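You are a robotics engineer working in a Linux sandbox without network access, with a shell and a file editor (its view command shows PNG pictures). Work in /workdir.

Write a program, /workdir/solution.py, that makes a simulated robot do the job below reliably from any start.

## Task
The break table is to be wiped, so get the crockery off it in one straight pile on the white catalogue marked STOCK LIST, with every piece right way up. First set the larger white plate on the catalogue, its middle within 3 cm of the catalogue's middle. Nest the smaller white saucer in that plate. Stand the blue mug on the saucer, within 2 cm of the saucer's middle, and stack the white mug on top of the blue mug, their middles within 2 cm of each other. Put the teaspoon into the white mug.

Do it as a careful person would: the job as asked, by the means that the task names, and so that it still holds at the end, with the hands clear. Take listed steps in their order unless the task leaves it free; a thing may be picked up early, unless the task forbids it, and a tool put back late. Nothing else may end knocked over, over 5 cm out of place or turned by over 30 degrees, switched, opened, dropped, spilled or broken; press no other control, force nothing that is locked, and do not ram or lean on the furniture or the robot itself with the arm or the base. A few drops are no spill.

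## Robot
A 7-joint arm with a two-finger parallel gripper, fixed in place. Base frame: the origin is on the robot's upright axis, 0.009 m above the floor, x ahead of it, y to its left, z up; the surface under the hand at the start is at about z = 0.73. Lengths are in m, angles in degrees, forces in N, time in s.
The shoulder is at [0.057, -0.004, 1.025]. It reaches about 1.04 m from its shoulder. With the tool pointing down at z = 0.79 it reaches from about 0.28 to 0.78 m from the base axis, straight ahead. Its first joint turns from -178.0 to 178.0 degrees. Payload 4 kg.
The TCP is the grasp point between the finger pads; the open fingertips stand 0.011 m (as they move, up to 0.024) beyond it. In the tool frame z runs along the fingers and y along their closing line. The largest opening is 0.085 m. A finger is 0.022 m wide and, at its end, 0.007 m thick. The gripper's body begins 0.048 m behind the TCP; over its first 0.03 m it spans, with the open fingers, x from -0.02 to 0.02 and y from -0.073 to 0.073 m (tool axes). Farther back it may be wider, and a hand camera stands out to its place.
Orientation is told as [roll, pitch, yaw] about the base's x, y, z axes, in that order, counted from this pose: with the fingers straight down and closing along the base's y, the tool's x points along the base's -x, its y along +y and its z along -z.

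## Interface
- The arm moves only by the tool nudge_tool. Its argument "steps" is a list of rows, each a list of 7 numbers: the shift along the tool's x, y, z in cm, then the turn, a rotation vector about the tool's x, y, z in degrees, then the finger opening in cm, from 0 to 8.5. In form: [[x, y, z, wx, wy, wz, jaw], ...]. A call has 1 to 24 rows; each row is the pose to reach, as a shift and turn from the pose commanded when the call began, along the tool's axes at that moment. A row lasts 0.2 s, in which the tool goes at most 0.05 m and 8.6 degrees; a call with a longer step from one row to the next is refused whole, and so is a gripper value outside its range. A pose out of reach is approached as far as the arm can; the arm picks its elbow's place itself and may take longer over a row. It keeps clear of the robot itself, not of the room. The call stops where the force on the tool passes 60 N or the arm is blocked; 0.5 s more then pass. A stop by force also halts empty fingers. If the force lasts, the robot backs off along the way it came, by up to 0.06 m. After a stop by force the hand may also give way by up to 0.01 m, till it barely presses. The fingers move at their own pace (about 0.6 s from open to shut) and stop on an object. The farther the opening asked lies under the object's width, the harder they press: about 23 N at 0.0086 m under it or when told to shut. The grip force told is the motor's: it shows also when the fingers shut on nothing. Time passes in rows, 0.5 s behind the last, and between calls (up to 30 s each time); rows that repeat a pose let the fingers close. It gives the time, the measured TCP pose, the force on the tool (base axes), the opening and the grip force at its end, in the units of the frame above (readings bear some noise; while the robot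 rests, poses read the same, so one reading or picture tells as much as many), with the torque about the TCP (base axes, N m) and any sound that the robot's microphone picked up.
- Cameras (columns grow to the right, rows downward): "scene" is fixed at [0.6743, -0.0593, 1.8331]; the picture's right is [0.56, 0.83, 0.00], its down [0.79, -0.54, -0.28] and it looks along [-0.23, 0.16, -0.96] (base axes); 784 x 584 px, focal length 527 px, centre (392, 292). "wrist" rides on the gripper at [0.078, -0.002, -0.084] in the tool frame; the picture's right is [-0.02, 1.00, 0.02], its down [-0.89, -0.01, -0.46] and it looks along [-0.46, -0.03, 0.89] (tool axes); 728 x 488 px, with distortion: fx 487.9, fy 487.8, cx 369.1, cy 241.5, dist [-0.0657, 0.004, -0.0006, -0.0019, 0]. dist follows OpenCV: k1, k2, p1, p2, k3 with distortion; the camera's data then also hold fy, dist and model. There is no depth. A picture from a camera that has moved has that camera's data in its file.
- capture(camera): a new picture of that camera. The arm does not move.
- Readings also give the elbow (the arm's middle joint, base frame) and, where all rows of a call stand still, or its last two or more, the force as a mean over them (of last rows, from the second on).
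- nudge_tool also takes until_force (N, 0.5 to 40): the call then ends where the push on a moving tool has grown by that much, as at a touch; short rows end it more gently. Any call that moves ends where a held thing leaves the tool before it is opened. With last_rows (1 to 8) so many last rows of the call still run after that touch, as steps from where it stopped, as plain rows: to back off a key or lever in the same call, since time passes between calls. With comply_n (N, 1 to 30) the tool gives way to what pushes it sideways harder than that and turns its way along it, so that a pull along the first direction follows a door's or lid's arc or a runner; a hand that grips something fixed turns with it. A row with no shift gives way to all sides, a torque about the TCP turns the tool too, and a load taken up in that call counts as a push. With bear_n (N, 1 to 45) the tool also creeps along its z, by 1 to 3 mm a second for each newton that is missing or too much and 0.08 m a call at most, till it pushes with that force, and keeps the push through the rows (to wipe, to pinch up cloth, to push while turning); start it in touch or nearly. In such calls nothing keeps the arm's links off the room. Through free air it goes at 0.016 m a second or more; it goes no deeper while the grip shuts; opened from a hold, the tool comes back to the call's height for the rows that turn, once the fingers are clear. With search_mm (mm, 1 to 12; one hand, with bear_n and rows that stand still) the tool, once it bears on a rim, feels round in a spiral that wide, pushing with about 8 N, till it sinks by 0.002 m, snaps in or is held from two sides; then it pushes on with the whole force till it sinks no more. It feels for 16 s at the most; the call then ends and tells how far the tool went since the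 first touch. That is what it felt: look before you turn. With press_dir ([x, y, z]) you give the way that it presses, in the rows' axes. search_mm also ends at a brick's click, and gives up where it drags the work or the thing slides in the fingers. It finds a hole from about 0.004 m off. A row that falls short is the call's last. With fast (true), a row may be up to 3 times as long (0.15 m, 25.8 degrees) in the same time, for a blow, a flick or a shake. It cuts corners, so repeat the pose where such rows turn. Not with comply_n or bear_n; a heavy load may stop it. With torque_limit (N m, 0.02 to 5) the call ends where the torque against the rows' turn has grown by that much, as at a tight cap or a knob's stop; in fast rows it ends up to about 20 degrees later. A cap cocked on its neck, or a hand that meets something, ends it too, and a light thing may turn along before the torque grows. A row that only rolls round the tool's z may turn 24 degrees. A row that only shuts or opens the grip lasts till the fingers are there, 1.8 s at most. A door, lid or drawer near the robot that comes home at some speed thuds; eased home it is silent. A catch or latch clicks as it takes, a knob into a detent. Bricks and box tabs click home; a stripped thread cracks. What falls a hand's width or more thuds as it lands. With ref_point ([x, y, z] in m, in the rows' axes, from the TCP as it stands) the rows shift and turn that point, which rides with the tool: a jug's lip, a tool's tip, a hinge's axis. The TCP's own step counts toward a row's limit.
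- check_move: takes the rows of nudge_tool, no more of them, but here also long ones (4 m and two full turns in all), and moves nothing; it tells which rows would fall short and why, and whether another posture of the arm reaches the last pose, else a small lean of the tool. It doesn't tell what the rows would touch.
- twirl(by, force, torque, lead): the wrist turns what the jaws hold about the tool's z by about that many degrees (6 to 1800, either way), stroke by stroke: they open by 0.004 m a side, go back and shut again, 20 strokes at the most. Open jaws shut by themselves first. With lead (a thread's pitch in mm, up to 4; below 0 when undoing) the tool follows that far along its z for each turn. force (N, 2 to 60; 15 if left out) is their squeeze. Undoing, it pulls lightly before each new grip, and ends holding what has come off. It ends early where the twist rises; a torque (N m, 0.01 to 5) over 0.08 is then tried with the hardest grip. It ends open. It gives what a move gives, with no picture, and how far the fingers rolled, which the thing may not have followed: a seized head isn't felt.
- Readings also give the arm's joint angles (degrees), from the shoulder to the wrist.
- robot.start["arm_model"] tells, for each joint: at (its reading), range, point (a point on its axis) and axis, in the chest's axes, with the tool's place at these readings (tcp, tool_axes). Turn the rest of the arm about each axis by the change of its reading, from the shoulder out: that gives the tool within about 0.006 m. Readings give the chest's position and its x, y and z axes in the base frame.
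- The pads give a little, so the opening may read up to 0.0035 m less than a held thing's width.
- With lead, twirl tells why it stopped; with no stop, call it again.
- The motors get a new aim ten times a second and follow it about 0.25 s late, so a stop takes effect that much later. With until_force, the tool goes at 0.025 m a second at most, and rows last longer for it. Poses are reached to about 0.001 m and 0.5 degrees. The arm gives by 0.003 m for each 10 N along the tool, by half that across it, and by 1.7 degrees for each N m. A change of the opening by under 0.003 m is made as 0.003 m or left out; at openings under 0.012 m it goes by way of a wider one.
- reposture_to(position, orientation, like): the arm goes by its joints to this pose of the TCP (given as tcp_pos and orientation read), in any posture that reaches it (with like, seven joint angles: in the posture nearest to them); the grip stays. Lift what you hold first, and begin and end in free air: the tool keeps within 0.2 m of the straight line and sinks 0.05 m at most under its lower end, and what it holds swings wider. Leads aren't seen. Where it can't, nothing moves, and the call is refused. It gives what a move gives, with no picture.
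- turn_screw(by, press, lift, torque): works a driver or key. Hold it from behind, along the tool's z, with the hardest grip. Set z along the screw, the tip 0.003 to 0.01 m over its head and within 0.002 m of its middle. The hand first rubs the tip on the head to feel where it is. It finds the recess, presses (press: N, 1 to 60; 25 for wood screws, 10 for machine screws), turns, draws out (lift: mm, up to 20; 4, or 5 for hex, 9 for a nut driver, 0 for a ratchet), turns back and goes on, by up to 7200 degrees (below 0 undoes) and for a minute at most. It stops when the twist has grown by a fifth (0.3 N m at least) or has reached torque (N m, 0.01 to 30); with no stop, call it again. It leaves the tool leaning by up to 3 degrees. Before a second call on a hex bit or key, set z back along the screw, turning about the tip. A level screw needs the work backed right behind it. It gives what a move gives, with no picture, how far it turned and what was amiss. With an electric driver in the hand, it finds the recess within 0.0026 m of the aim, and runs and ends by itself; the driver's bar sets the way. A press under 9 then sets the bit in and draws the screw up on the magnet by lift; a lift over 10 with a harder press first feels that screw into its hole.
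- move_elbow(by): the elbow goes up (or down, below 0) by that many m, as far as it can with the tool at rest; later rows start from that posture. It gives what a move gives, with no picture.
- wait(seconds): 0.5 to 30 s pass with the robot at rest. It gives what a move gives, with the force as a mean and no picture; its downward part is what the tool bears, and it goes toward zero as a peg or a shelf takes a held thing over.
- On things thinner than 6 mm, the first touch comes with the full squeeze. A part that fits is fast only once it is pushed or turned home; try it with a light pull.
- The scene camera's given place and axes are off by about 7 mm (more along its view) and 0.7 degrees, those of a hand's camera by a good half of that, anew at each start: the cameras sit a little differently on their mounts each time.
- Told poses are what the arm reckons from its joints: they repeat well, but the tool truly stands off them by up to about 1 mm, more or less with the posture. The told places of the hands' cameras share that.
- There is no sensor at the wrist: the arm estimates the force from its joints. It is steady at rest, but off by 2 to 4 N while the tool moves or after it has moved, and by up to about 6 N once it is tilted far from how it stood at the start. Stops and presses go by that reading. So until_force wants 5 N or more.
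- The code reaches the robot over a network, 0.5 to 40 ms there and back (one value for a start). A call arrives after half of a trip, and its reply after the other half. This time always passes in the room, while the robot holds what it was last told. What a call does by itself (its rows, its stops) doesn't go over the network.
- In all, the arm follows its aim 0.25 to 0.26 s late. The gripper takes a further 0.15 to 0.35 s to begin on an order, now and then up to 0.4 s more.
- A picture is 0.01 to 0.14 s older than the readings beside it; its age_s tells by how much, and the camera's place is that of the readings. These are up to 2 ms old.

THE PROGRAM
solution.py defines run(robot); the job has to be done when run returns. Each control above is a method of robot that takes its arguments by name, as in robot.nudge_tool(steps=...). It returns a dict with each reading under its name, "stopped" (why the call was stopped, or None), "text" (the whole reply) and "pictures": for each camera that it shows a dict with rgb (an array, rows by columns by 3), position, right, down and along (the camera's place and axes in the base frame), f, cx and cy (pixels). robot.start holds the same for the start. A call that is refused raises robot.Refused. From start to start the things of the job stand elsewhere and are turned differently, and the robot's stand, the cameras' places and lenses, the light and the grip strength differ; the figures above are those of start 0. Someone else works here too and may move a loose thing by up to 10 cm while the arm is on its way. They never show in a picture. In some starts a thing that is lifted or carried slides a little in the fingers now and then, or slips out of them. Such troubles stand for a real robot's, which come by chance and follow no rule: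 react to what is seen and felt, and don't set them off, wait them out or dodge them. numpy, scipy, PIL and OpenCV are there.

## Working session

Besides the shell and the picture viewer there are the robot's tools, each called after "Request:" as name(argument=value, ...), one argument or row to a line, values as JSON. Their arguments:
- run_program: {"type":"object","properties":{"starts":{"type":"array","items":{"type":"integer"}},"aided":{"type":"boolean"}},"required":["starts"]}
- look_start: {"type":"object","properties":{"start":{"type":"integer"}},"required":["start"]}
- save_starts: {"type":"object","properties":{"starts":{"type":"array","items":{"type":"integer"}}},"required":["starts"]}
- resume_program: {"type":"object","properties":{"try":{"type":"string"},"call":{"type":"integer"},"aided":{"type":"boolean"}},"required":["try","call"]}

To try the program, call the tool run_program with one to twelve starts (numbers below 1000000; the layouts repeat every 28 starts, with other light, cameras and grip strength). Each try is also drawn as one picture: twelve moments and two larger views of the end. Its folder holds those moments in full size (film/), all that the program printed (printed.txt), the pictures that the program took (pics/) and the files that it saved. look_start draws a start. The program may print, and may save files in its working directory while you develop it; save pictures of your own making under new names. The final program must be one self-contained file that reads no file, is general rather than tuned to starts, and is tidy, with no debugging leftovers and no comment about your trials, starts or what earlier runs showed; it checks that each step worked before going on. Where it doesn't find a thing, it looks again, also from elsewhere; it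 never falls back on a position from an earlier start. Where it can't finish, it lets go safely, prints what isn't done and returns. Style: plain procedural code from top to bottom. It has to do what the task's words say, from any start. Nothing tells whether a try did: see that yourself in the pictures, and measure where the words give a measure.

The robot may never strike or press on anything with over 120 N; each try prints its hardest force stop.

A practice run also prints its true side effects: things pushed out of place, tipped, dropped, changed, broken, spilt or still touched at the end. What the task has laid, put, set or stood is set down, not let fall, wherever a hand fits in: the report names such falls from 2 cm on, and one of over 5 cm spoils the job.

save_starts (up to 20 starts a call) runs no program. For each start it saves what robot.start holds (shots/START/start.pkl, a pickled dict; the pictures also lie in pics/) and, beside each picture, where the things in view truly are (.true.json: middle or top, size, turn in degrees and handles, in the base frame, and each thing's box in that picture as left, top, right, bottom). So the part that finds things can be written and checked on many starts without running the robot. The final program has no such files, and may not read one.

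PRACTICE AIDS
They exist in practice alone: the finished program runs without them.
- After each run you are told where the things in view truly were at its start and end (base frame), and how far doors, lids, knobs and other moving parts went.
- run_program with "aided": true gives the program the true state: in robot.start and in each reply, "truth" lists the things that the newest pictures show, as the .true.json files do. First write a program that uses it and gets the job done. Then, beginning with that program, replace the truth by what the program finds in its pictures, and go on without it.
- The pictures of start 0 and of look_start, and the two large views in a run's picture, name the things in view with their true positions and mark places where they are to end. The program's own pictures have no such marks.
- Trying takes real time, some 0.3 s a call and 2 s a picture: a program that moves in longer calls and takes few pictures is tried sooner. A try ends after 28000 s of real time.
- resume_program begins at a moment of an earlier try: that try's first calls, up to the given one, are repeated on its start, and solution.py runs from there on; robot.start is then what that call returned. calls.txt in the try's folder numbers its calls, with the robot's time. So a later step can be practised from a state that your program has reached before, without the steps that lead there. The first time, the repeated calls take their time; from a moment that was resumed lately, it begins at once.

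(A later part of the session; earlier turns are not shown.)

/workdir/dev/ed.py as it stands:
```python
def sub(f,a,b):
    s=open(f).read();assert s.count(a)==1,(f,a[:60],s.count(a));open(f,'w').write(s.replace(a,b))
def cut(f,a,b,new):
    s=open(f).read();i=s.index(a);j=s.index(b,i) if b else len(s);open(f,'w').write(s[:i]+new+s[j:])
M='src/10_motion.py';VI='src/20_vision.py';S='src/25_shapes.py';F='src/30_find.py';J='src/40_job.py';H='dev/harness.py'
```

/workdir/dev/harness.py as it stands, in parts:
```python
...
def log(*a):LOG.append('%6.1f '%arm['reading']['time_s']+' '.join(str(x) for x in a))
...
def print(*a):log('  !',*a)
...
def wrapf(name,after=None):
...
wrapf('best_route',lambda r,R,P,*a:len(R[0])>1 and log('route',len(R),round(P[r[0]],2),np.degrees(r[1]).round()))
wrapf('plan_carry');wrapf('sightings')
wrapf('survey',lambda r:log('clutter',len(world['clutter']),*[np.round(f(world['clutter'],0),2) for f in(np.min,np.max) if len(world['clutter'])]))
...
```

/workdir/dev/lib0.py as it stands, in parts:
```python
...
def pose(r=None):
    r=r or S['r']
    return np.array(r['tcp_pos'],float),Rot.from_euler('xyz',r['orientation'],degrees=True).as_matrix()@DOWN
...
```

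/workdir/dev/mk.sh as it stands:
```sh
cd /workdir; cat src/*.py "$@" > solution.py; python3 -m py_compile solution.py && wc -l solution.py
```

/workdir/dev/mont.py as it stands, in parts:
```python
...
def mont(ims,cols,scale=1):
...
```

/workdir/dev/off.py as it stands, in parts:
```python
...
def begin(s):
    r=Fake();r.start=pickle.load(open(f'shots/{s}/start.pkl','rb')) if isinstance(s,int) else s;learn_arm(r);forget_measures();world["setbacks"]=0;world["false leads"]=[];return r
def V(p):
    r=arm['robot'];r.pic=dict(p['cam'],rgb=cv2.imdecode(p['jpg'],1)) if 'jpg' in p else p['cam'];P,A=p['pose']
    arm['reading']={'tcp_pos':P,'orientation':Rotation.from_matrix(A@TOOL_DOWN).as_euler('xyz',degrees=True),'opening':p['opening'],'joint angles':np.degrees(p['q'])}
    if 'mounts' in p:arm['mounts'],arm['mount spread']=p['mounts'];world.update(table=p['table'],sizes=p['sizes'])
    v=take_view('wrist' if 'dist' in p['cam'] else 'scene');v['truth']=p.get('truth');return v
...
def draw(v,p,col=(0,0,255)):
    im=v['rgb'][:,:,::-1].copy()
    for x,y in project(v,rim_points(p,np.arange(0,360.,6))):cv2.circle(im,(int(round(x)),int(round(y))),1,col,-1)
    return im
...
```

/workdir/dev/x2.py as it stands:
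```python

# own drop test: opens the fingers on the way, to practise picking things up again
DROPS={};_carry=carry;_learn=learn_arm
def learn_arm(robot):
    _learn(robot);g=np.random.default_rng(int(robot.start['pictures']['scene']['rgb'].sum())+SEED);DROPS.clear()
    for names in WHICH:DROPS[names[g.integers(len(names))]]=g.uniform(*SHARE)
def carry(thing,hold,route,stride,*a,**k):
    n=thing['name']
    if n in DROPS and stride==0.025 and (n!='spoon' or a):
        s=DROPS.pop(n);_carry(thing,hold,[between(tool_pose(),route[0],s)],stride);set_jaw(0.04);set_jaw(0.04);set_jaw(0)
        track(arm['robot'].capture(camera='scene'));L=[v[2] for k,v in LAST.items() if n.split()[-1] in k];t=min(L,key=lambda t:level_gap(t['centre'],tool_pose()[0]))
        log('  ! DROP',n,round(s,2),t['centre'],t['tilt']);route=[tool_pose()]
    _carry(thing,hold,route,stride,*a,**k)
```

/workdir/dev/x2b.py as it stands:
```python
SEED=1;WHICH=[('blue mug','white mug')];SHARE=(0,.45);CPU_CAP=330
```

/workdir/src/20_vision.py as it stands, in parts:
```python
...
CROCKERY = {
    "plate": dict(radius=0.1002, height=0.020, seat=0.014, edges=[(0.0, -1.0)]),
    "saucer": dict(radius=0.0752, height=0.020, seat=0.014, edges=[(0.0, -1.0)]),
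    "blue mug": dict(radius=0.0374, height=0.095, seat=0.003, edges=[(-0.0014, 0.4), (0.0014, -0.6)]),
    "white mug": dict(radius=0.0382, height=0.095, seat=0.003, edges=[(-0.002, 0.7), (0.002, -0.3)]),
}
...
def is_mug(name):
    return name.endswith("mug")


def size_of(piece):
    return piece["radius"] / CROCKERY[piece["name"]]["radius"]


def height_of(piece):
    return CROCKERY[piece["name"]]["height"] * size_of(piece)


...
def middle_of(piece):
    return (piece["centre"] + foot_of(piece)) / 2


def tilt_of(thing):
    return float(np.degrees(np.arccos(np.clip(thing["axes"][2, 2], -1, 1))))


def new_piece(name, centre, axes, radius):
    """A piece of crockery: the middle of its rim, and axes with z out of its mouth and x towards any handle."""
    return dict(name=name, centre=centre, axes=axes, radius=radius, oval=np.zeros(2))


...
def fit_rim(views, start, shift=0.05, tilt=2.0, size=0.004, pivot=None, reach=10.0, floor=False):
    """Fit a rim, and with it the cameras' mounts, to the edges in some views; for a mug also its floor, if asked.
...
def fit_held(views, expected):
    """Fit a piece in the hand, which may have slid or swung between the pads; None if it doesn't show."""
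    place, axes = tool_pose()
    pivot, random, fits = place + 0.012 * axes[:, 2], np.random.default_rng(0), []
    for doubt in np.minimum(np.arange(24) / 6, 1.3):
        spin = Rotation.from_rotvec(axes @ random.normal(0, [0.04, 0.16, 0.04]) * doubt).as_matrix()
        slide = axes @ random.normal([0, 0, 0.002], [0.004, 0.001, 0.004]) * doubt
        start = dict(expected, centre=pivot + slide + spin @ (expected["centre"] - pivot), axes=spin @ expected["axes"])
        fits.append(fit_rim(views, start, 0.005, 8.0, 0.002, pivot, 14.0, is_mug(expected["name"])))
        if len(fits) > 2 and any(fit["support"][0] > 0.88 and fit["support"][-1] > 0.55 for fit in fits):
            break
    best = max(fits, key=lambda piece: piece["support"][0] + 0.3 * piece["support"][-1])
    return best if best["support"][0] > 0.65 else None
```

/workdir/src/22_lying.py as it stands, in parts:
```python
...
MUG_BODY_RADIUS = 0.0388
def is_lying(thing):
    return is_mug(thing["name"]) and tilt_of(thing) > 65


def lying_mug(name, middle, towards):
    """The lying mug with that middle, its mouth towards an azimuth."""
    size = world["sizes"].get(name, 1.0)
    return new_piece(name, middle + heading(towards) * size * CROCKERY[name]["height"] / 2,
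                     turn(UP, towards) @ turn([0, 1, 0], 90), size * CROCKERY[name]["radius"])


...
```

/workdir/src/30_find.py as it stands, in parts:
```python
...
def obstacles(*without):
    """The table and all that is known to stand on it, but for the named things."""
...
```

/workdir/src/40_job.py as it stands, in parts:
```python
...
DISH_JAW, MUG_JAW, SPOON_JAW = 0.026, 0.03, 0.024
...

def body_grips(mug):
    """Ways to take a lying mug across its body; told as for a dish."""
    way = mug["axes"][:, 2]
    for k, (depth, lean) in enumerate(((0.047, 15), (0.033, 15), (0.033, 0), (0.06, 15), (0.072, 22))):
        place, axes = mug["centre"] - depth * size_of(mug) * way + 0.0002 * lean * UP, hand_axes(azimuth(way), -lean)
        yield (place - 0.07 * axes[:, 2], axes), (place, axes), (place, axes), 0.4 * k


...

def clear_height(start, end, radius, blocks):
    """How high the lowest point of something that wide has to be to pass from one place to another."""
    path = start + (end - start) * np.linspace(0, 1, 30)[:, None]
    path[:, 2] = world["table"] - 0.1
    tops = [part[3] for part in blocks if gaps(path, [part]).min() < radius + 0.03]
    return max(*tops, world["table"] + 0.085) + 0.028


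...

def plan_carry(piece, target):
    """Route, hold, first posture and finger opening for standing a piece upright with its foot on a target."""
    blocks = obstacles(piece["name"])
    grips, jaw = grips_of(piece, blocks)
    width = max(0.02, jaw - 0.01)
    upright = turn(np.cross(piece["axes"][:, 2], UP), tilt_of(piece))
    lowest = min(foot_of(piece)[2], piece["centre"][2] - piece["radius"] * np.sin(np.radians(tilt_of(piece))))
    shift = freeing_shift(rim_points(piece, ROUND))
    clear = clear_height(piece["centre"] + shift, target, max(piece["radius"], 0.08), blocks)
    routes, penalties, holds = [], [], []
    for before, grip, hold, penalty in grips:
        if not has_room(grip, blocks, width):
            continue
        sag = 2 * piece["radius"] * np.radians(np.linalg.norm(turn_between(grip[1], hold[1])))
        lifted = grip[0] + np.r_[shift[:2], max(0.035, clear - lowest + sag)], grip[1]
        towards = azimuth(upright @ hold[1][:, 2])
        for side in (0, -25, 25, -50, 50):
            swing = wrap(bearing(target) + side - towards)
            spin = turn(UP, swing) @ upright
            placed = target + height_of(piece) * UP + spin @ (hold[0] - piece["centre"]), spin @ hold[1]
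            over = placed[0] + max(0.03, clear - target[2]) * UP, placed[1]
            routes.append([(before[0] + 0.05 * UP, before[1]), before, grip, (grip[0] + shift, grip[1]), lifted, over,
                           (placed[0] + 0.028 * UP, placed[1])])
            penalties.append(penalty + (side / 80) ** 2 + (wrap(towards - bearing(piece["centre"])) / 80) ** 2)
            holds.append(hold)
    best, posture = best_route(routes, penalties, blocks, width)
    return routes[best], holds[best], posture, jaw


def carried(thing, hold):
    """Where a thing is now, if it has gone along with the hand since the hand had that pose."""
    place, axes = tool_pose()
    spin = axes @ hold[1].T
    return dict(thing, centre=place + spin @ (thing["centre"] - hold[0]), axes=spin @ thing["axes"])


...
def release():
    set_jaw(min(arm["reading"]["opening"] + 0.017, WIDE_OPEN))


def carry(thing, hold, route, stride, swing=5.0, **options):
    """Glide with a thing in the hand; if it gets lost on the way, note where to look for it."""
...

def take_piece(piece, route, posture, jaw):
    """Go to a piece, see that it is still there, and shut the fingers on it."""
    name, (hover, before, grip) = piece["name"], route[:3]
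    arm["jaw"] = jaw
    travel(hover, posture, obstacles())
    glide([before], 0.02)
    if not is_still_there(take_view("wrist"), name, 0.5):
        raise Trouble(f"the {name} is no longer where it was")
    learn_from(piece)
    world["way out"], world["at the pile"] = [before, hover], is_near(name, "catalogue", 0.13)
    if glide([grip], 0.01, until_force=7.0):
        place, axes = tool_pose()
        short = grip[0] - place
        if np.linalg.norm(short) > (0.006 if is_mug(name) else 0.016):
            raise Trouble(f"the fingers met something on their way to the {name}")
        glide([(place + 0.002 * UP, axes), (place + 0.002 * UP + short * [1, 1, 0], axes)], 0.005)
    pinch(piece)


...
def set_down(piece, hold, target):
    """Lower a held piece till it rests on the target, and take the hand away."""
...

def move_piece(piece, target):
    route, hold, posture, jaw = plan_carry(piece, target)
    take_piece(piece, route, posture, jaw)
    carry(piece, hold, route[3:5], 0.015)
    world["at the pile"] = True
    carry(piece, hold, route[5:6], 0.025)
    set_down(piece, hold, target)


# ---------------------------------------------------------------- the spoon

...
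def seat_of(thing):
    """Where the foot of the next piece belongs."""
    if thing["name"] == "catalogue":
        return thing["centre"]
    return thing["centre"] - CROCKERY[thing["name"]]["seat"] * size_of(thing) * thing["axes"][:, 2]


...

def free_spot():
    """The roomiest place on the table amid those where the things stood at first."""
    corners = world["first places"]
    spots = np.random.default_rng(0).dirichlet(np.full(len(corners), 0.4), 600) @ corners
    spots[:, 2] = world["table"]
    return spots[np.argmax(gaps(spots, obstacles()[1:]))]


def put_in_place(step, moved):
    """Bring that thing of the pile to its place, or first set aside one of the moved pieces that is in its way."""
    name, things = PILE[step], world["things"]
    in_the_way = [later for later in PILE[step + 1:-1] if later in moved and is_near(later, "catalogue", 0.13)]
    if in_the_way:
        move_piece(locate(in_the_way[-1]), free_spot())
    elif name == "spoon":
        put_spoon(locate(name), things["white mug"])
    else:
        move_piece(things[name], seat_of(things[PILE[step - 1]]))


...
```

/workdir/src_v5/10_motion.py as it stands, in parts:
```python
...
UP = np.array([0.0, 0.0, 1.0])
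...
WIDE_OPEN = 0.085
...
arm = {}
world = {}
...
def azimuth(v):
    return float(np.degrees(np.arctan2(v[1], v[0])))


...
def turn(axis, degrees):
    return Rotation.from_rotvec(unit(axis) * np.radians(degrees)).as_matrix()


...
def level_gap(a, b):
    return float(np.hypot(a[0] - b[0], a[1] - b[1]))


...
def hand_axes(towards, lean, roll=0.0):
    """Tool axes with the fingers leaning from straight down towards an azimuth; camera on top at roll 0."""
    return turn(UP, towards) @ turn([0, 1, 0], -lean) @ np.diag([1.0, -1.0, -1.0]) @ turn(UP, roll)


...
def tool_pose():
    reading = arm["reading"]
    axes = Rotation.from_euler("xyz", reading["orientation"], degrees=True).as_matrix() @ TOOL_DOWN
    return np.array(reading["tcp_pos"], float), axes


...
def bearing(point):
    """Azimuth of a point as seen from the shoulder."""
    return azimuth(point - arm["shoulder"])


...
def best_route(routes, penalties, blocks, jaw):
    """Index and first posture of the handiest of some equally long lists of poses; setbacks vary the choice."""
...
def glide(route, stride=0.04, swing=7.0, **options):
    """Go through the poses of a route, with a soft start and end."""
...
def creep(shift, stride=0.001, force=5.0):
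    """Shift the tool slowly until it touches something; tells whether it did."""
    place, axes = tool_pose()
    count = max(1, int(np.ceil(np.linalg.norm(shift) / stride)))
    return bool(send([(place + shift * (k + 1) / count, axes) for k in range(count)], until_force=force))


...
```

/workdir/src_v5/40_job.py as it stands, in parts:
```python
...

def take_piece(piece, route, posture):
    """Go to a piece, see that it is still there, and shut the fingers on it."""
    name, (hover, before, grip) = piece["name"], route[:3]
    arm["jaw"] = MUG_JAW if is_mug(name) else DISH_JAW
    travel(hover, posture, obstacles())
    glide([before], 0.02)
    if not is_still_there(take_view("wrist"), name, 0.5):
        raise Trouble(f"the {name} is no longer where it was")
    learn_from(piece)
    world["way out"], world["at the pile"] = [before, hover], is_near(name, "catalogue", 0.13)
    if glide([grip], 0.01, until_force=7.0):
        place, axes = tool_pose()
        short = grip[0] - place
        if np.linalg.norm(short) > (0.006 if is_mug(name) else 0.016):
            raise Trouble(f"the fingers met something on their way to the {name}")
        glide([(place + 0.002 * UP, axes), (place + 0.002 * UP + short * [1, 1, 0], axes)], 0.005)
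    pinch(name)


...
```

Request:
run_program(
  starts=[28,31,32,34,35,36,39,95],
  aided=true,
)

```text
start 28: the program ran to its end; ended at 674 s after 237 calls; force stops 0; side effects: none; picture: runs/033_start28/film.png
truly, at the start (base frame, m): side plate middle [0.626, -0.138, 0.835], turned -92.0 degrees; stock catalogue middle [0.677, 0.28, 0.785], turned -84.0 degrees; saucer middle [0.463, 0.549, 0.833], turned -92.0 degrees; mug middle [0.462, 0.531, 0.777], turned -92.0 degrees; mug middle [0.625, -0.156, 0.777], turned -92.0 degrees; teaspoon middle [0.476, -0.03, 0.737], turned 147.0 degrees
truly, at the end (base frame, m): side plate middle [0.683, 0.298, 0.802], turned -34.0 degrees; stock catalogue middle [0.674, 0.292, 0.786], turned -85.0 degrees; saucer middle [0.693, 0.3, 0.808], turned -145.0 degrees; mug middle [0.7, 0.317, 0.852], turned 57.0 degrees; mug middle [0.705, 0.292, 0.942], turned -35.0 degrees; teaspoon middle [0.713, 0.301, 0.965], turned 178.0 degrees; marker box middle [0.661, 0.261, 0.755], turned -84.0 degrees
DROP blue mug 0.44 [0.455, 0.512, 0.76] 89|Done.|VERDICT ok [11, 10, 3, 0, 23] [16, 6, 44, 90, 23] [0, 0, 0, 0, 2, 65] cpu 118

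start 31: the program ran to its end; ended at 648 s after 227 calls; force stops 0; side effects: mug tipped; mug was dropped, not set down; picture: runs/033_start31/film.png
truly, at the start (base frame, m): side plate middle [0.675, -0.174, 0.83], turned -85.0 degrees; stock catalogue middle [0.673, 0.237, 0.781], turned -77.0 degrees; saucer middle [0.432, 0.47, 0.828], turned -85.0 degrees; mug middle [0.433, 0.452, 0.774], turned -85.0 degrees; mug middle [0.677, -0.192, 0.774], turned -85.0 degrees; teaspoon middle [0.455, -0.087, 0.734], turned -76.0 degrees
truly, at the end (base frame, m): side plate middle [0.677, 0.238, 0.797], turned -43.0 degrees; stock catalogue middle [0.673, 0.237, 0.782], turned -77.0 degrees; saucer middle [0.68, 0.239, 0.803], turned -128.0 degrees; mug middle [0.677, 0.223, 0.846], turned -103.0 degrees; mug middle [0.806, 0.016, 0.761], turned -44.0 degrees; teaspoon middle [0.455, -0.087, 0.734], turned -76.0 degrees; marker pen middle [0.858, -0.061, 0.736], turned -65.0 degrees
DROP white mug 0.31 [0.806, 0.016, 0.761] 89|white mug: no room for the hand|white mug: no room for the hand|white mug: no room for the hand|white mug: no room for the hand|white mug: no room for the hand|Not done, not in place: white mug, spoon|VERDICT BAD [4, 3, 239, 240, 397] [15, 6, -42, 85, -112] [0, 0, 0, 89, 0, 0] cpu 93

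start 32: the program ran to its end; ended at 602 s after 225 calls; force stops 0; side effects: none; picture: runs/033_start32/film.png
truly, at the start (base frame, m): side plate middle [0.637, -0.061, 0.868], turned -86.0 degrees; stock catalogue middle [0.643, 0.372, 0.816], turned -78.0 degrees; saucer middle [0.393, 0.622, 0.866], turned -86.0 degrees; mug middle [0.395, 0.604, 0.809], turned -86.0 degrees; mug middle [0.638, -0.079, 0.809], turned -86.0 degrees; teaspoon middle [0.536, 0.144, 0.767], turned -158.0 degrees
truly, at the end (base frame, m): side plate middle [0.65, 0.374, 0.834], turned -33.0 degrees; stock catalogue middle [0.643, 0.372, 0.818], turned -78.0 degrees; saucer middle [0.655, 0.377, 0.84], turned -130.0 degrees; mug middle [0.674, 0.374, 0.885], turned -9.0 degrees; mug middle [0.669, 0.364, 0.979], turned -44.0 degrees; teaspoon middle [0.669, 0.39, 1.002], turned -168.0 degrees
DROP blue mug 0.04 [0.472, 0.573, 0.809] 0|Done.|VERDICT ok [7, 6, 1, 0, 19] [16, 6, 45, 94, 23] [0, 0, 0, 0, 0, 95] cpu 117

start 34: the program ran to its end; ended at 452 s after 167 calls; force stops 0; side effects: mug tipped; mug was dropped, not set down; mug was let fall 11 cm into its place; picture: runs/033_start34/film.png
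truly, at the start (base frame, m): side plate middle [0.688, -0.095, 0.865], turned -83.0 degrees; stock catalogue middle [0.674, 0.334, 0.813], turned -75.0 degrees; saucer middle [0.415, 0.57, 0.863], turned -83.0 degrees; mug middle [0.417, 0.552, 0.806], turned -83.0 degrees; mug middle [0.69, -0.113, 0.806], turned -83.0 degrees; teaspoon middle [0.527, 0.121, 0.765], turned 150.0 degrees
truly, at the end (base frame, m): side plate middle [0.677, 0.346, 0.831], turned -35.0 degrees; stock catalogue middle [0.669, 0.345, 0.815], turned -76.0 degrees; saucer middle [0.682, 0.349, 0.837], turned -130.0 degrees; mug middle [0.503, 0.56, 0.814], turned -162.0 degrees; mug middle [0.69, -0.113, 0.806], turned -83.0 degrees; teaspoon middle [0.527, 0.121, 0.765], turned 150.0 degrees; pencil box middle [0.615, 0.596, 0.785], turned -76.0 degrees
DROP blue mug 0.42 [0.503, 0.56, 0.814] 89|blue mug: no room for the hand|blue mug: no room for the hand|blue mug: no room for the hand|blue mug: no room for the hand|blue mug: no room for the hand|Not done, not in place: blue mug, white mug, spoon|VERDICT BAD [8, 6, 444, 681, 445] [16, 6, -31, 8, -49] [0, 0, 0, 0, 89, 0] cpu 84

start 35: the program ran to its end; ended at 860 s after 301 calls; force stops 0; side effects: mug tipped; mug was dropped, not set down; picture: runs/033_start35/film.png
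truly, at the start (base frame, m): side plate middle [0.679, -0.355, 0.818], turned -91.0 degrees; stock catalogue middle [0.719, 0.052, 0.769], turned -83.0 degrees; saucer middle [0.505, 0.307, 0.816], turned -91.0 degrees; mug middle [0.504, 0.29, 0.762], turned -91.0 degrees; mug middle [0.679, -0.372, 0.762], turned -91.0 degrees; teaspoon middle [0.557, -0.234, 0.723], turned -104.0 degrees; marker box middle [0.704, 0.033, 0.74], turned -83.0 degrees
truly, at the end (base frame, m): side plate middle [0.724, 0.055, 0.785], turned -60.0 degrees; stock catalogue middle [0.719, 0.052, 0.77], turned -83.0 degrees; saucer middle [0.723, 0.058, 0.791], turned -111.0 degrees; mug middle [0.722, 0.04, 0.834], turned -98.0 degrees; mug middle [0.825, -0.171, 0.745], turned -67.0 degrees; teaspoon middle [0.557, -0.234, 0.723], turned -104.0 degrees; marker pen middle [0.843, -0.305, 0.724], turned -21.0 degrees
DROP white mug 0.43 [0.825, -0.171, 0.745] 89|white mug: no room for the hand|white mug: no room for the hand|white mug: no room for the hand|white mug: no room for the hand|white mug: no room for the hand|Not done, not in place: white mug, spoon|VERDICT BAD [6, 3, 233, 232, 336] [15, 6, -46, 89, -111] [0, 0, 0, 89, 0, 0] cpu 114

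start 36: the program ran to its end; ended at 1041 s after 391 calls; force stops 0; side effects: mug tipped; mug was dropped, not set down; picture: runs/033_start36/film.png
truly, at the start (base frame, m): side plate middle [0.704, 0.009, 0.828], turned -83.0 degrees; stock catalogue middle [0.69, 0.419, 0.779], turned -75.0 degrees; saucer middle [0.443, 0.644, 0.827], turned -83.0 degrees; mug middle [0.445, 0.626, 0.772], turned -83.0 degrees; mug middle [0.706, -0.008, 0.772], turned -83.0 degrees; teaspoon middle [0.597, 0.22, 0.733], turned -9.0 degrees
truly, at the end (base frame, m): side plate middle [0.692, 0.422, 0.796], turned -19.0 degrees; stock catalogue middle [0.689, 0.42, 0.78], turned -75.0 degrees; saucer middle [0.691, 0.422, 0.802], turned -110.0 degrees; mug middle [0.688, 0.406, 0.845], turned -101.0 degrees; mug middle [0.814, 0.198, 0.756], turned -22.0 degrees; teaspoon middle [0.597, 0.22, 0.733], turned -9.0 degrees; empty snack jar middle [0.943, 0.188, 0.843], turned -18.0 degrees; marker pen middle [0.872, 0.053, 0.735], turned -57.0 degrees
DROP white mug 0.33 [0.814, 0.198, 0.756] 89|white mug: the arm found no way round|white mug: no room for the hand|white mug: no room for the hand|white mug: no room for the hand|white mug: no room for the hand|Not done, not in place: white mug, spoon|VERDICT BAD [4, 1, 242, 243, 224] [16, 6, -46, 89, -112] [0, 0, 0, 89, 0, 0] cpu 157

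start 39: the program ran to its end; ended at 834 s after 299 calls; force stops 0; side effects: mug tipped; marker was pushed out of place; mug was dropped, not set down; picture: runs/033_start39/film.png
truly, at the start (base frame, m): side plate middle [0.707, -0.073, 0.824], turned -86.0 degrees; stock catalogue middle [0.71, 0.34, 0.774], turned -78.0 degrees; saucer middle [0.471, 0.577, 0.822], turned -85.0 degrees; mug middle [0.472, 0.56, 0.767], turned -86.0 degrees; mug middle [0.709, -0.091, 0.767], turned -86.0 degrees; teaspoon middle [0.704, 0.084, 0.728], turned -90.0 degrees
truly, at the end (base frame, m): side plate middle [0.717, 0.342, 0.791], turned -37.0 degrees; stock catalogue middle [0.71, 0.34, 0.776], turned -78.0 degrees; saucer middle [0.718, 0.343, 0.797], turned -118.0 degrees; mug middle [0.716, 0.324, 0.84], turned -109.0 degrees; mug middle [0.843, 0.004, 0.751], turned -32.0 degrees; teaspoon middle [0.704, 0.084, 0.728], turned -90.0 degrees
DROP white mug 0.02 [0.843, 0.004, 0.751] 89|white mug: no room for the hand|white mug: no room for the hand|white mug: no room for the hand|white mug: no room for the hand|white mug: no room for the hand|Not done, not in place: white mug, spoon|VERDICT BAD [7, 1, 348, 344, 257] [15, 6, -46, 89, -112] [0, 0, 0, 89, 0, 0] cpu 122

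start 95: the program ran to its end; ended at 442 s after 165 calls; force stops 0; side effects: mug tipped; mug was dropped, not set down; mug was let fall 15 cm into its place; picture: runs/033_start95/film.png
truly, at the start (base frame, m): side plate middle [0.707, -0.073, 0.824], turned -86.0 degrees; stock catalogue middle [0.71, 0.34, 0.774], turned -78.0 degrees; saucer middle [0.471, 0.577, 0.822], turned -85.0 degrees; mug middle [0.472, 0.56, 0.767], turned -86.0 degrees; mug middle [0.709, -0.091, 0.767], turned -86.0 degrees; teaspoon middle [0.704, 0.084, 0.728], turned -90.0 degrees
truly, at the end (base frame, m): side plate middle [0.715, 0.345, 0.791], turned -14.0 degrees; stock catalogue middle [0.71, 0.34, 0.776], turned -78.0 degrees; saucer middle [0.719, 0.346, 0.797], turned -119.0 degrees; mug middle [0.618, 0.514, 0.751], turned -73.0 degrees; mug middle [0.709, -0.091, 0.767], turned -86.0 degrees; teaspoon middle [0.704, 0.084, 0.728], turned -90.0 degrees
DROP blue mug 0.13 [0.505, 0.528, 0.906] 2|blue mug: no room for the hand|blue mug: no room for the hand|blue mug: no room for the hand|blue mug: no room for the hand|blue mug: no room for the hand|Not done, not in place: blue mug, white mug, spoon|VERDICT BAD [7, 4, 213, 612, 157] [15, 6, -46, 16, -39] [0, 0, 0, 89, 0, 0] cpu 90
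```

```bash
cd /workdir && for s in 31 34 35 36 39 95; do echo "== $s"; sed -n '/DROP/,$p' runs/033_start$s/log.txt | grep -v 'reposture\|send\|  ~\|slow\|route' | sed -n 3,6p | cut -c1-135; done; sed -n '/DROP/,$p' runs/033_start28/log.txt | grep -v 'reposture' | sed -n 5,26p | cut -c1-170; grep -h '~.*catalogue' runs/033_start{28,34}/log.txt | cut -c1-120; grep -h DROP runs/033_start{28,34}/log.txt
```

```text
== 31
 428.4 measure 41 white mug [0.827, 0.062, 0.765] err [-12.2  13.2 -13.3] tilt 90.0/89 yaw 88 sup None su 0.0 size 0.976
 470.1 measure 47 blue mug [0.68, 0.241, 0.893] err [-0.8  1.   0.2] tilt 0.4/0 yaw 1 sup [1. 1.] su 0.8 size 0.970
 496.5 measure 49 white mug [0.827, 0.062, 0.765] err [-12.   13.2 -13.3] tilt 90.0/89 yaw 88 sup None su 0.0 size 0.976
 496.5   ! Setback with the white mug: no room for the hand
== 34
 252.0 measure 30 blue mug [0.495, 0.611, 0.797] err [  4.2   3.8 -34.8] tilt 90.0/89 yaw -94 sup None su 0.0 size 1.019
 269.5 measure 34 plate [0.679, 0.347, 0.84] err [ 1.6  0.7 -0.6] tilt 0.4/0 yaw 35 sup [1.   0.99] su 1.9 size 1.017
 275.3 measure 36 saucer [0.683, 0.349, 0.847] err [1.5 0.1 0.4] tilt 1.1/0 yaw 130 sup [1. 1.] su 1.6 size 1.014
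 296.5 measure 38 blue mug [0.495, 0.611, 0.797] err [  4.    3.8 -34.8] tilt 90.0/89 yaw -94 sup None su 0.0 size 1.019
== 35
 360.7 measure 38 FAILED white mug [0.758, -0.175, 0.777] err [-48.9 -15.5 -11.7] tilt 15.6/89 yaw 69 sup [0.69] su 0.1 size 0.948
 372.6 measure 38 FAILED white mug [0.852, -0.179, 0.808] err [45.2 -7.5 17.3] tilt 1.2/89 yaw 67 sup [0.76] su 0.0 size 0.948
 372.6 inspect FAILED white mug [ 0.7  -0.18  0.81] 40
 389.2 spot white mug ['white mug [0.731, -0.182, 0.79] err [-73.4 -19.3   1.9] tilt 12.1/89 yaw 67 sup [0.68] su 0.1 size 0.948'] 3
== 36
 315.1 measure 37 FAILED white mug [0.758, 0.212, 0.754] err [-65.1  31.5 -47.4] tilt 38.4/89 yaw 28 sup [0.59] su 0.0 size 0.970
 334.6 measure 39 FAILED white mug [0.797, 0.138, 0.839] err [  1.6 -59.6  37.5] tilt 1.6/89 yaw 22 sup [0.82] su 0.0 size 0.970
 369.6 measure 41 white mug [0.819, 0.248, 0.765] err [-13.2   7.4  -8.3] tilt 90.0/89 yaw 89 sup None su 0.0 size 0.970
 396.4 measure 47 blue mug [0.692, 0.423, 0.891] err [ 0.6  0.2 -0.2] tilt 0.5/0 yaw -1 sup [1. 1.] su 0.6 size 0.973
== 39
 308.3 measure 37 FAILED white mug [0.785, -0.029, 0.765] err [-40.8 -62.  -22.7] tilt 38.9/89 yaw 32 sup [0.58] su 0.0 size 0.985
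 328.3 measure 39 FAILED white mug [0.778, 0.021, 0.76] err [-68.9  32.8 -37.8] tilt 32.4/89 yaw 35 sup [0.67] su 0.0 size 0.985
 337.0 measure 39 white mug [0.855, 0.053, 0.759] err [-13.1  10.   -9.8] tilt 90.0/89 yaw 90 sup None su 0.0 size 0.985
 358.3 measure 46 blue mug [0.721, 0.341, 0.886] err [ 0.1  0.3 -0.1] tilt 0.6/0 yaw 3 sup [1. 1.] su 0.6 size 0.987
== 95
 275.0 measure 30 blue mug [0.659, 0.545, 0.759] err [ -3.3  16.7 -10.1] tilt 90.0/89 yaw 91 sup None su 0.0 size 0.986
 291.4 measure 34 plate [0.715, 0.344, 0.801] err [ 0.2 -0.8 -0.3] tilt 0.6/0 yaw 14 sup [1.   0.97] su 1.4 size 0.987
 297.2 measure 36 saucer [0.719, 0.346, 0.806] err [ 0.1  0.4 -1.3] tilt 0.9/0 yaw 119 sup [1. 1.] su 0.7 size 0.985
 317.5 measure 38 blue mug [0.66, 0.543, 0.759] err [ -2.   15.  -10.1] tilt 90.0/89 yaw 90 sup None su 0.0 size 0.986
 367.2 measure 35 blue mug [0.454, 0.563, 0.767] err [ 14.8   6.  -10.5] tilt 90.0/89 yaw -90 sup None su 0.0 size 1.001
 370.0     send None [0.489, 0.2979, 1.1189] F [0.8, -0.4, -2.5] o 0.0853 0.0  
 381.6     send None [0.6191, 0.2524, 1.0145] F [1.1, -0.7, 0.9] o 0.0853 0.1  
 387.0 measure 39 plate [0.684, 0.297, 0.811] err [ 0.7 -1.1 -0.8] tilt 0.5/0 yaw 34 sup [1.   0.87] su 0.6 size 1.001
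 393.0 measure 41 saucer [0.692, 0.298, 0.821] err [-0.1 -1.4  2.6] tilt 5.9/0 yaw 145 sup [1.   0.63] su 2.5 size 0.993
 418.2 measure 43 blue mug [0.454, 0.562, 0.767] err [ 15.5   5.7 -10.5] tilt 90.0/89 yaw -90 sup None su 0.0 size 1.001
 418.2 slow inspect 6
 418.2 route 25 1.36 [ 59.  59.  21.  41. -18.  82.  65.]
 421.0     send take_piece [0.4892, 0.2954, 1.1188] F [0.0, 0.1, -1.7] o 0.0853 0.1  
 435.4     send take_piece [0.4666, 0.5304, 0.8873] F [0.6, 0.4, -0.3] o 0.0853 0.0  
 437.1     send take_piece [0.4656, 0.5308, 0.8374] F [1.0, -0.4, 0.7] o 0.0853 0.0  
 441.6     send take_piece [0.4657, 0.5317, 0.7693] F [0.9, 0.8, -0.4] o 0.0853 0.0  
 443.1     send take_piece [0.466, 0.5316, 0.7707] F [1.4, 0.1, 1.8] o 0.0788 39.6  
 446.1     send carry [0.4647, 0.5324, 0.8919] F [0.8, 0.5, -3.8] o 0.0788 39.0  
 454.0   ~ carry mug0 world [ 255. -199.   25.] hand [1. 0. 3.] yaw -164.0 61.0 tilt 86 9
 454.0     send carry [0.6939, 0.2989, 0.9178] F [0.0, -1.3, -4.0] o 0.0785 38.4  
 454.0 held 47 blue mug [0.691, 0.3, 0.949] err [-1.5 -0.8 -2.6] tilt 9.7/9 yaw -60 sup [0.99 0.5 ] su 0.4 size 1.001 | expected err [-6.4 -0.4 -1.7] tilt 0.0/9 yaw -60
 460.7     send carry [0.6916, 0.2986, 0.884] F [0.9, -1.9, -1.9] o 0.0785 38.3  
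 460.7 held 48 blue mug [0.683, 0.298, 0.914] err [ 0.3 -1.9 -0.3] tilt 16.2/2 yaw -60 sup [0.8  0.53] su 0.7 size 1.001 | expected err [-2.2 -1.  -1. ] tilt 0.0/2 yaw -5
 466.2     send carry [0.6929, 0.2999, 0.8803] F [0.4, -2.2, -2.3] o 0.0785 38.8  
 468.7     send set_down [0.6931, 0.3003, 0.8746] F [1.0, -1.8, 1.4] o 0.0785 38.9 stopped in row 10: the force on the tool changed by as much as was ask 
 471.0   ~ set_down mug0 world [-1.  1. -5.] hand [-4. -1.  2.] yaw 61.0 55.0 tilt 16 0
 335.8   ~ None stock catalogue world [-3. 12.  0.] hand [  6. -11.   3.] yaw -84.0 -85.0 tilt 0 0
 224.1   ~ None stock catalogue world [-5. 11.  0.] hand [  4. -12.   2.] yaw -75.0 -76.0 tilt 0 0
 338.4   ! DROP blue mug 0.44 [0.455, 0.512, 0.76] 89
 226.9   ! DROP blue mug 0.42 [0.503, 0.56, 0.814] 89
```

```bash
cd /workdir && python3 - <<'E'
exec(open('dev/ed.py').read())
old=open('src_v5/40_job.py').read()
v5=old[old.index('def plan_carry'):old.index('def carried(')]
cut(J,'def body_grips','def clear_height','')
s=open(J).read();fs=s[s.index('def free_spot'):s.index('def put_in_place')];cut(J,'def free_spot','def put_in_place','')
cut(J,'def plan_carry','def carried(',fs+v5+'''def plan_righting(mug, target):
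    """The same for a lying mug, taken across its body; if it lies too awkwardly, it is only laid on a free spot."""
    name, way, blocks = mug["name"], mug["axes"][:, 2], obstacles(mug["name"])
    upright, spot = turn(np.cross(way, UP), 90), free_spot() + MUG_BODY_RADIUS * UP
    to_target, to_spot = (clear_height(middle_of(mug), end, 0.08, blocks) + 0.055 for end in (target, spot))
    routes, penalties = [], []
    for (depth, tilt), lean, roll in product(((47, 0), (47, -20), (47, 20), (30, 0), (68, 0)), (20, 8, -8, -20), (0, 180)):
        axes = turn(way, tilt) @ hand_axes(azimuth(way), -lean, roll)
        place = mug["centre"] - depth / 1000 * size_of(mug) * way + 0.0002 * abs(lean) * UP
        for side in (0, -25, 25, -50, 50):
            if lean > depth / 6 and not roll:
                spin = turn(UP, bearing(target) + side - azimuth(upright @ axes[:, 2])) @ upright
                centre, height, detour = target + height_of(mug) * UP, to_target, 0.0
            else:
                laid = lying_mug(name, spot, bearing(spot) + 180 + 1.6 * side)
                spin, centre, height, detour = laid["axes"] @ mug["axes"].T, laid["centre"], to_spot, 8.0
            placed = centre + spin @ (place - mug["centre"])
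            taking = [place - 0.07 * axes[:, 2] + 0.05 * UP, place - 0.07 * axes[:, 2], place, place + 0.008 * UP,
                      np.r_[place[:2], max(height, place[2] + 0.04)]]
            bringing = [np.r_[placed[:2], max(height, placed[2] + 0.03)], placed + 0.02 * UP]
            routes.append([(at, axes) for at in taking] + [(at, spin @ axes) for at in bringing])
            penalties.append(detour + abs(depth - 47) / 30 + abs(tilt) / 30 + (side / 80) ** 2)
    best, posture = best_route(routes, penalties, blocks, 0.075)
    return routes[best], routes[best][2], posture


''')
sub(J,'def take_piece(piece, route, posture, jaw):','def take_piece(piece, route, posture):')
sub(J,'''    arm["jaw"] = jaw
''','''    arm["jaw"] = WIDE_OPEN if is_lying(piece) else MUG_JAW if is_mug(name) else DISH_JAW
''')
cut(J,'def move_piece','# ---------------------------------------------------------------- the spoon','''def lay_down(mug, hold, pose):
    """Lower a held mug on its side, from a pose just over the table, and take the hand away."""
    carry(mug, hold, [pose], 0.01)
    creep(-0.03 * UP, 0.0015)
    world["things"][mug["name"]] = carried(mug, hold)
    release()
    glide([(tool_pose()[0] - 0.09 * pose[1][:, 2], pose[1])], 0.01)


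def move_piece(piece, target):
    route, hold, posture = (plan_righting if is_lying(piece) else plan_carry)(piece, target)
    take_piece(piece, route, posture)
    carry(piece, hold, route[3:5], 0.015)
    world["at the pile"] = True
    carry(piece, hold, route[5:6], 0.025)
    if is_lying(carried(piece, hold)):
        lay_down(piece, hold, route[6])
    else:
        set_down(piece, hold, target)


''')
sub(H,"wrapf('plan_carry');","""_pr=plan_righting
def plan_righting(m,t):
    pickle.dump((dict(m,views=0),t,dict(world,things={k:dict(v,views=0) for k,v in world['things'].items()}),{k:v for k,v in arm.items() if k not in('robot','reading')},{k:v for k,v in arm['reading'].items() if k!='pictures'}),open(f'right{len(PICS)}.pkl','wb'));r=_pr(m,t);log('  ! R','direct' if level_gap(r[0][6][0],t)<.03 else 'lay');return r
wrapf('plan_carry');""")
E
cat > dev/t35.py <<'E'
exec(open('dev/off.py').read())
begin(0);T=.735;c=np.array([.7,.25,T+.062])
for name,places in(('blue mug',[(.46,.52),(.56,.56)]),('white mug',[(.5,-.05),(.68,-.15),(.83,-.1)])):
    th={'catalogue':dict(name='catalogue',centre=c,axes=turn(UP,-82),size=1.)}
    for n,z in(('plate',.02),('saucer',.026),('blue mug',.107)):th[n]=new_piece(n,c+z*UP,np.eye(3),CROCKERY[n]['radius'])
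    th['white mug']=new_piece('white mug',np.array([.68,-.16,T+.095]),np.eye(3),.038);th['spoon']=dict(name='spoon',centre=np.array([.52,.12,T]),axes=np.eye(3),size=1.)
    world.update({'table':T,'things':th,'clutter':np.zeros((0,3)),'first places':np.array([c,[.68,-.16,T],[.46,.52,T],[.52,.12,T]])})
    tg=seat_of(th['saucer' if name[0]=='b' else 'blue mug'])
    for p in places:
        o=[];t0=time.time()
        for a in range(0,360,30):
            m=np.r_[p,T+.039];th[name]=mug=lying_mug(name,m,bearing(m)+a)
            try:r=plan_righting(mug,tg);o.append('D' if level_gap(r[0][6][0],tg)<.03 else 'l')
            except Trouble as e:o.append('-' if 'room' in str(e) else 'x')
        print(name,p,' '.join(o),free_spot(),round((time.time()-t0)/12,1))
P=pickle.load(open('runs/033_start28/p.pkl','rb'));ims=[]
for k in(47,48):
    v=V(P[k])
    if k==47:e=new_piece('blue mug',np.array([.694,.3,.95]),np.eye(3),.0374)
    else:e=carried(f,h)
    g=fit_rim([v],e,.005,8.,.002,None,14.,False);f=fit_held([v],e);h=tool_pose();print(f['support'],tilt_of(f),g['support'],tilt_of(g));ims.append(draw(v,f))
cv2.imwrite('pics/m.png',mont(ims,2,.6))
E
python3 dev/t35.py
```

```text
blue mug (0.46, 0.52) l D D D D D D D D D D D [ 0.61 -0.03  0.73] 1.1
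blue mug (0.56, 0.56) l l D D D D D D D D D l [ 0.61 -0.03  0.73] 0.4
white mug (0.5, -0.05) D D D D D D D D D D D D [0.46 0.52 0.73] 1.0
white mug (0.68, -0.15) l D D D D D D D D D D D [0.46 0.52 0.73] 1.0
white mug (0.83, -0.1) l l l D D D D D D D l l [0.46 0.52 0.73] 0.2
[0.97 0.53] 9.845578486179448 [0.74] 6.76829441773413
[0.83 0.4 ] 16.541179345879538 [0.97] 1.6596891458151108<sys>:0: UserWarning: Gimbal lock detected. Setting third angle to zero since it is not possible to uniquely determine all angles.
```

View /workdir/pics/m.png

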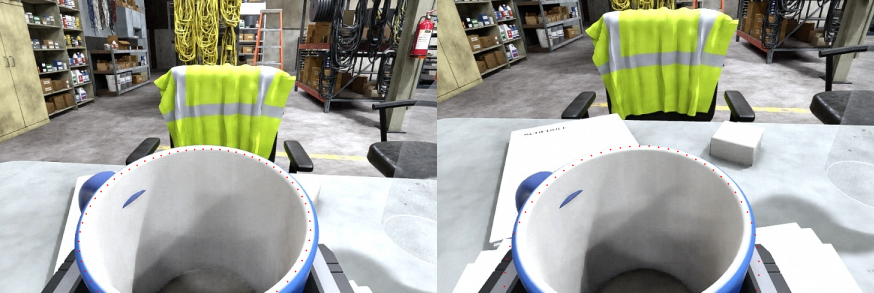

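```bash
cd /workdir && python3 - <<'E'
exec(open('dev/ed.py').read())
sub(VI,'''np.random.default_rng(0), []
    for doubt in''','''np.random.default_rng(0), []
    shows_floor = is_mug(expected["name"]) and axes[:, 2] @ expected["axes"][:, 2] < -0.55
    for doubt in''')
sub(VI,'''14.0, is_mug(expected["name"])))''','''14.0, shows_floor))''')
sub(J,'''    for (depth, tilt), lean, roll in product(((47, 0), (47, -20), (47, 20), (30, 0), (68, 0)), (20, 8, -8, -20), (0, 180)):
''','''    depths_and_tilts = (47, 0), (47, -20), (47, 20), (30, 0), (68, 0)
    for (depth, tilt), lean, roll in product(depths_and_tilts, (20, 8, -8, -20), (0, 180)):
''')
E
sed -i 's/^for name,places in(.*/for name,places in():/' dev/t35.py; python3 dev/t35.py 2>&1 | head -3; awk 'length>120' src/*.py; sh dev/mk.sh dev/harness.py dev/x2.py dev/x2b.py
```

```text
<sys>:0: UserWarning: Gimbal lock detected. Setting third angle to zero since it is not possible to uniquely determine all angles.
[0.99] 10.590012569127106 [0.74] 6.76829441773413
[0.97] 1.461902865980409 [0.97] 1.857392686085892
1793 solution.py
```

Request:
run_program(
  starts=[31,34,35,36,39,95],
  aided=true,
)

```text
start 31: the program ran to its end; ended at 808 s after 289 calls; force stops 0; side effects: none; picture: runs/034_start31/film.png
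truly, at the start (base frame, m): side plate middle [0.675, -0.174, 0.83], turned -85.0 degrees; stock catalogue middle [0.673, 0.237, 0.781], turned -77.0 degrees; saucer middle [0.432, 0.47, 0.828], turned -85.0 degrees; mug middle [0.433, 0.452, 0.774], turned -85.0 degrees; mug middle [0.677, -0.192, 0.774], turned -85.0 degrees; teaspoon middle [0.455, -0.087, 0.734], turned -76.0 degrees
truly, at the end (base frame, m): side plate middle [0.679, 0.237, 0.797], turned -43.0 degrees; stock catalogue middle [0.673, 0.237, 0.782], turned -77.0 degrees; saucer middle [0.682, 0.24, 0.803], turned -128.0 degrees; mug middle [0.676, 0.225, 0.846], turned -115.0 degrees; mug middle [0.69, 0.225, 0.935], turned -68.0 degrees; teaspoon middle [0.699, 0.255, 0.956], turned -129.0 degrees
DROP white mug 0.31 [0.811, 0.019, 0.761] 89|R lay|R direct|Done.|VERDICT ok [6, 4, 2, 0, 21] [15, 6, 43, 89, 21] [0, 0, 0, 0, 4, 63] cpu 104

start 34: the program ran to its end; ended at 551 s after 217 calls; force stops 0; side effects: none; picture: runs/034_start34/film.png
truly, at the start (base frame, m): side plate middle [0.688, -0.095, 0.865], turned -83.0 degrees; stock catalogue middle [0.674, 0.334, 0.813], turned -75.0 degrees; saucer middle [0.415, 0.57, 0.863], turned -83.0 degrees; mug middle [0.417, 0.552, 0.806], turned -83.0 degrees; mug middle [0.69, -0.113, 0.806], turned -83.0 degrees; teaspoon middle [0.527, 0.121, 0.765], turned 150.0 degrees
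truly, at the end (base frame, m): side plate middle [0.677, 0.35, 0.831], turned -35.0 degrees; stock catalogue middle [0.669, 0.347, 0.815], turned -76.0 degrees; saucer middle [0.685, 0.353, 0.837], turned -130.0 degrees; mug middle [0.681, 0.369, 0.882], turned 114.0 degrees; mug middle [0.702, 0.339, 0.974], turned -46.0 degrees; teaspoon middle [0.713, 0.352, 0.997], turned -179.0 degrees
DROP blue mug 0.42 [0.421, 0.543, 0.789] 89|R direct|Done.|VERDICT ok [9, 9, 3, 1, 24] [16, 6, 45, 92, 23] [0, 0, 0, 0, 4, 64] cpu 87

start 35: the program ran to its end; ended at 1079 s after 375 calls; force stops 0; side effects: none; picture: runs/034_start35/film.png
truly, at the start (base frame, m): side plate middle [0.679, -0.355, 0.818], turned -91.0 degrees; stock catalogue middle [0.719, 0.052, 0.769], turned -83.0 degrees; saucer middle [0.505, 0.307, 0.816], turned -91.0 degrees; mug middle [0.504, 0.29, 0.762], turned -91.0 degrees; mug middle [0.679, -0.372, 0.762], turned -91.0 degrees; teaspoon middle [0.557, -0.234, 0.723], turned -104.0 degrees; marker box middle [0.704, 0.033, 0.74], turned -83.0 degrees
truly, at the end (base frame, m): side plate middle [0.725, 0.056, 0.785], turned -61.0 degrees; stock catalogue middle [0.72, 0.054, 0.77], turned -82.0 degrees; saucer middle [0.725, 0.058, 0.791], turned -111.0 degrees; mug middle [0.726, 0.043, 0.834], turned -95.0 degrees; mug middle [0.735, 0.044, 0.922], turned -65.0 degrees; teaspoon middle [0.557, -0.234, 0.723], turned -104.0 degrees
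mug: the white mug is no longer where it was|R direct|spoon: the spoon is no longer where it was|spoon: the spoon is no longer where it was|spoon: the spoon is no longer where it was|spoon: the spoon is no longer where it was|spoon: the spoon is no longer where it was|spoon: the spoon is no longer where it was|Not done, not in place: spoon|VERDICT BAD [5, 2, 3, 1, 340] [15, 6, 43, 88, -199] [0, 0, 0, 0, 1, 0] cpu 163

start 36: the program ran to its end; ended at 878 s after 331 calls; force stops 0; side effects: mug tipped; picture: runs/034_start36/film.png
truly, at the start (base frame, m): side plate middle [0.704, 0.009, 0.828], turned -83.0 degrees; stock catalogue middle [0.69, 0.419, 0.779], turned -75.0 degrees; saucer middle [0.443, 0.644, 0.827], turned -83.0 degrees; mug middle [0.445, 0.626, 0.772], turned -83.0 degrees; mug middle [0.706, -0.008, 0.772], turned -83.0 degrees; teaspoon middle [0.597, 0.22, 0.733], turned -9.0 degrees
truly, at the end (base frame, m): side plate middle [0.692, 0.421, 0.796], turned -19.0 degrees; stock catalogue middle [0.689, 0.42, 0.781], turned -75.0 degrees; saucer middle [0.689, 0.419, 0.802], turned -111.0 degrees; mug middle [0.688, 0.404, 0.845], turned -100.0 degrees; mug middle [0.725, 0.02, 0.756], turned 11.0 degrees; teaspoon middle [0.597, 0.22, 0.733], turned -9.0 degrees
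ect|white mug: the white mug is no longer where it was|R direct|white mug: the white mug is no longer where it was|R direct|white mug: the white mug is no longer where it was|R direct|white mug: the white mug is no longer where it was|R direct|white mug: the white mug is no longer where it was|Not done, not in place: white mug, spoon|VERDICT BAD [3, 4, 403, 405, 222] [15, 6, -46, 89, -112] [0, 0, 0, 89, 0, 0] cpu 232

start 39: the program ran to its end; ended at 1363 s after 497 calls; force stops 0; side effects: marker was pushed out of place; mug is still touched; picture: runs/034_start39/film.png
truly, at the start (base frame, m): side plate middle [0.707, -0.073, 0.824], turned -86.0 degrees; stock catalogue middle [0.71, 0.34, 0.774], turned -78.0 degrees; saucer middle [0.471, 0.577, 0.822], turned -85.0 degrees; mug middle [0.472, 0.56, 0.767], turned -86.0 degrees; mug middle [0.709, -0.091, 0.767], turned -86.0 degrees; teaspoon middle [0.704, 0.084, 0.728], turned -90.0 degrees
truly, at the end (base frame, m): side plate middle [0.718, 0.34, 0.791], turned -37.0 degrees; stock catalogue middle [0.71, 0.34, 0.776], turned -78.0 degrees; saucer middle [0.716, 0.34, 0.797], turned -118.0 degrees; mug middle [0.742, 0.35, 0.975], turned 14.0 degrees; pencil box middle [0.648, 0.599, 0.748], turned 121.0 degrees; stack of paper middle [0.989, 0.526, 0.732], turned -48.0 degrees; marker pen middle [0.921, 0.09, 0.728], turned -72.0 degrees; empty snack jar middle [1.007, 0.054, 0.846], turned -99.0 degrees; card box middle [1.083, 0.228, 0.758], turned -34.0 degrees
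DROP white mug 0.02 [0.854, 0.005, 0.751] 89|R lay|white mug: the white mug is no longer where it was|R lay|R direct|white mug: the white mug is no longer where it was|white mug: nothing bore the white mug|white mug: nothing bore the white mug|R direct|ENOUGH cpu cap|VERDICT BAD [8, 2, 15, 5, 259] [15, 6, 45, 133, -247] [0, 0, 0, 6, 0, 18] cpu 330

start 95: the program ran to its end; ended at 564 s after 214 calls; force stops 0; side effects: mug tipped; picture: runs/034_start95/film.png
truly, at the start (base frame, m): side plate middle [0.707, -0.073, 0.824], turned -86.0 degrees; stock catalogue middle [0.71, 0.34, 0.774], turned -78.0 degrees; saucer middle [0.471, 0.577, 0.822], turned -85.0 degrees; mug middle [0.472, 0.56, 0.767], turned -86.0 degrees; mug middle [0.709, -0.091, 0.767], turned -86.0 degrees; teaspoon middle [0.704, 0.084, 0.728], turned -90.0 degrees
truly, at the end (base frame, m): side plate middle [0.717, 0.336, 0.791], turned -38.0 degrees; stock catalogue middle [0.711, 0.339, 0.776], turned -77.0 degrees; saucer middle [0.718, 0.336, 0.797], turned -119.0 degrees; mug middle [0.68, 0.09, 0.757], turned -155.0 degrees; mug middle [0.709, -0.091, 0.767], turned -86.0 degrees; teaspoon middle [0.703, 0.084, 0.728], turned -90.0 degrees; marker pen middle [0.826, 0.041, 0.729], turned -47.0 degrees
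ROP blue mug 0.13 [0.612, 0.507, 0.751] 89|blue mug: no room for the hand|blue mug: no room for the hand|R lay|R direct|blue mug: the blue mug is no longer where it was|R direct|blue mug: the blue mug is no longer where it was|R direct|blue mug: the blue mug is no longer where it was|Not done, not in place: blue mug, white mug, spoon|VERDICT BAD [7, 1, 240, 171, 158] [15, 6, -40, 10, -39] [0, 0, 0, 75, 0, 13] cpu 107
```

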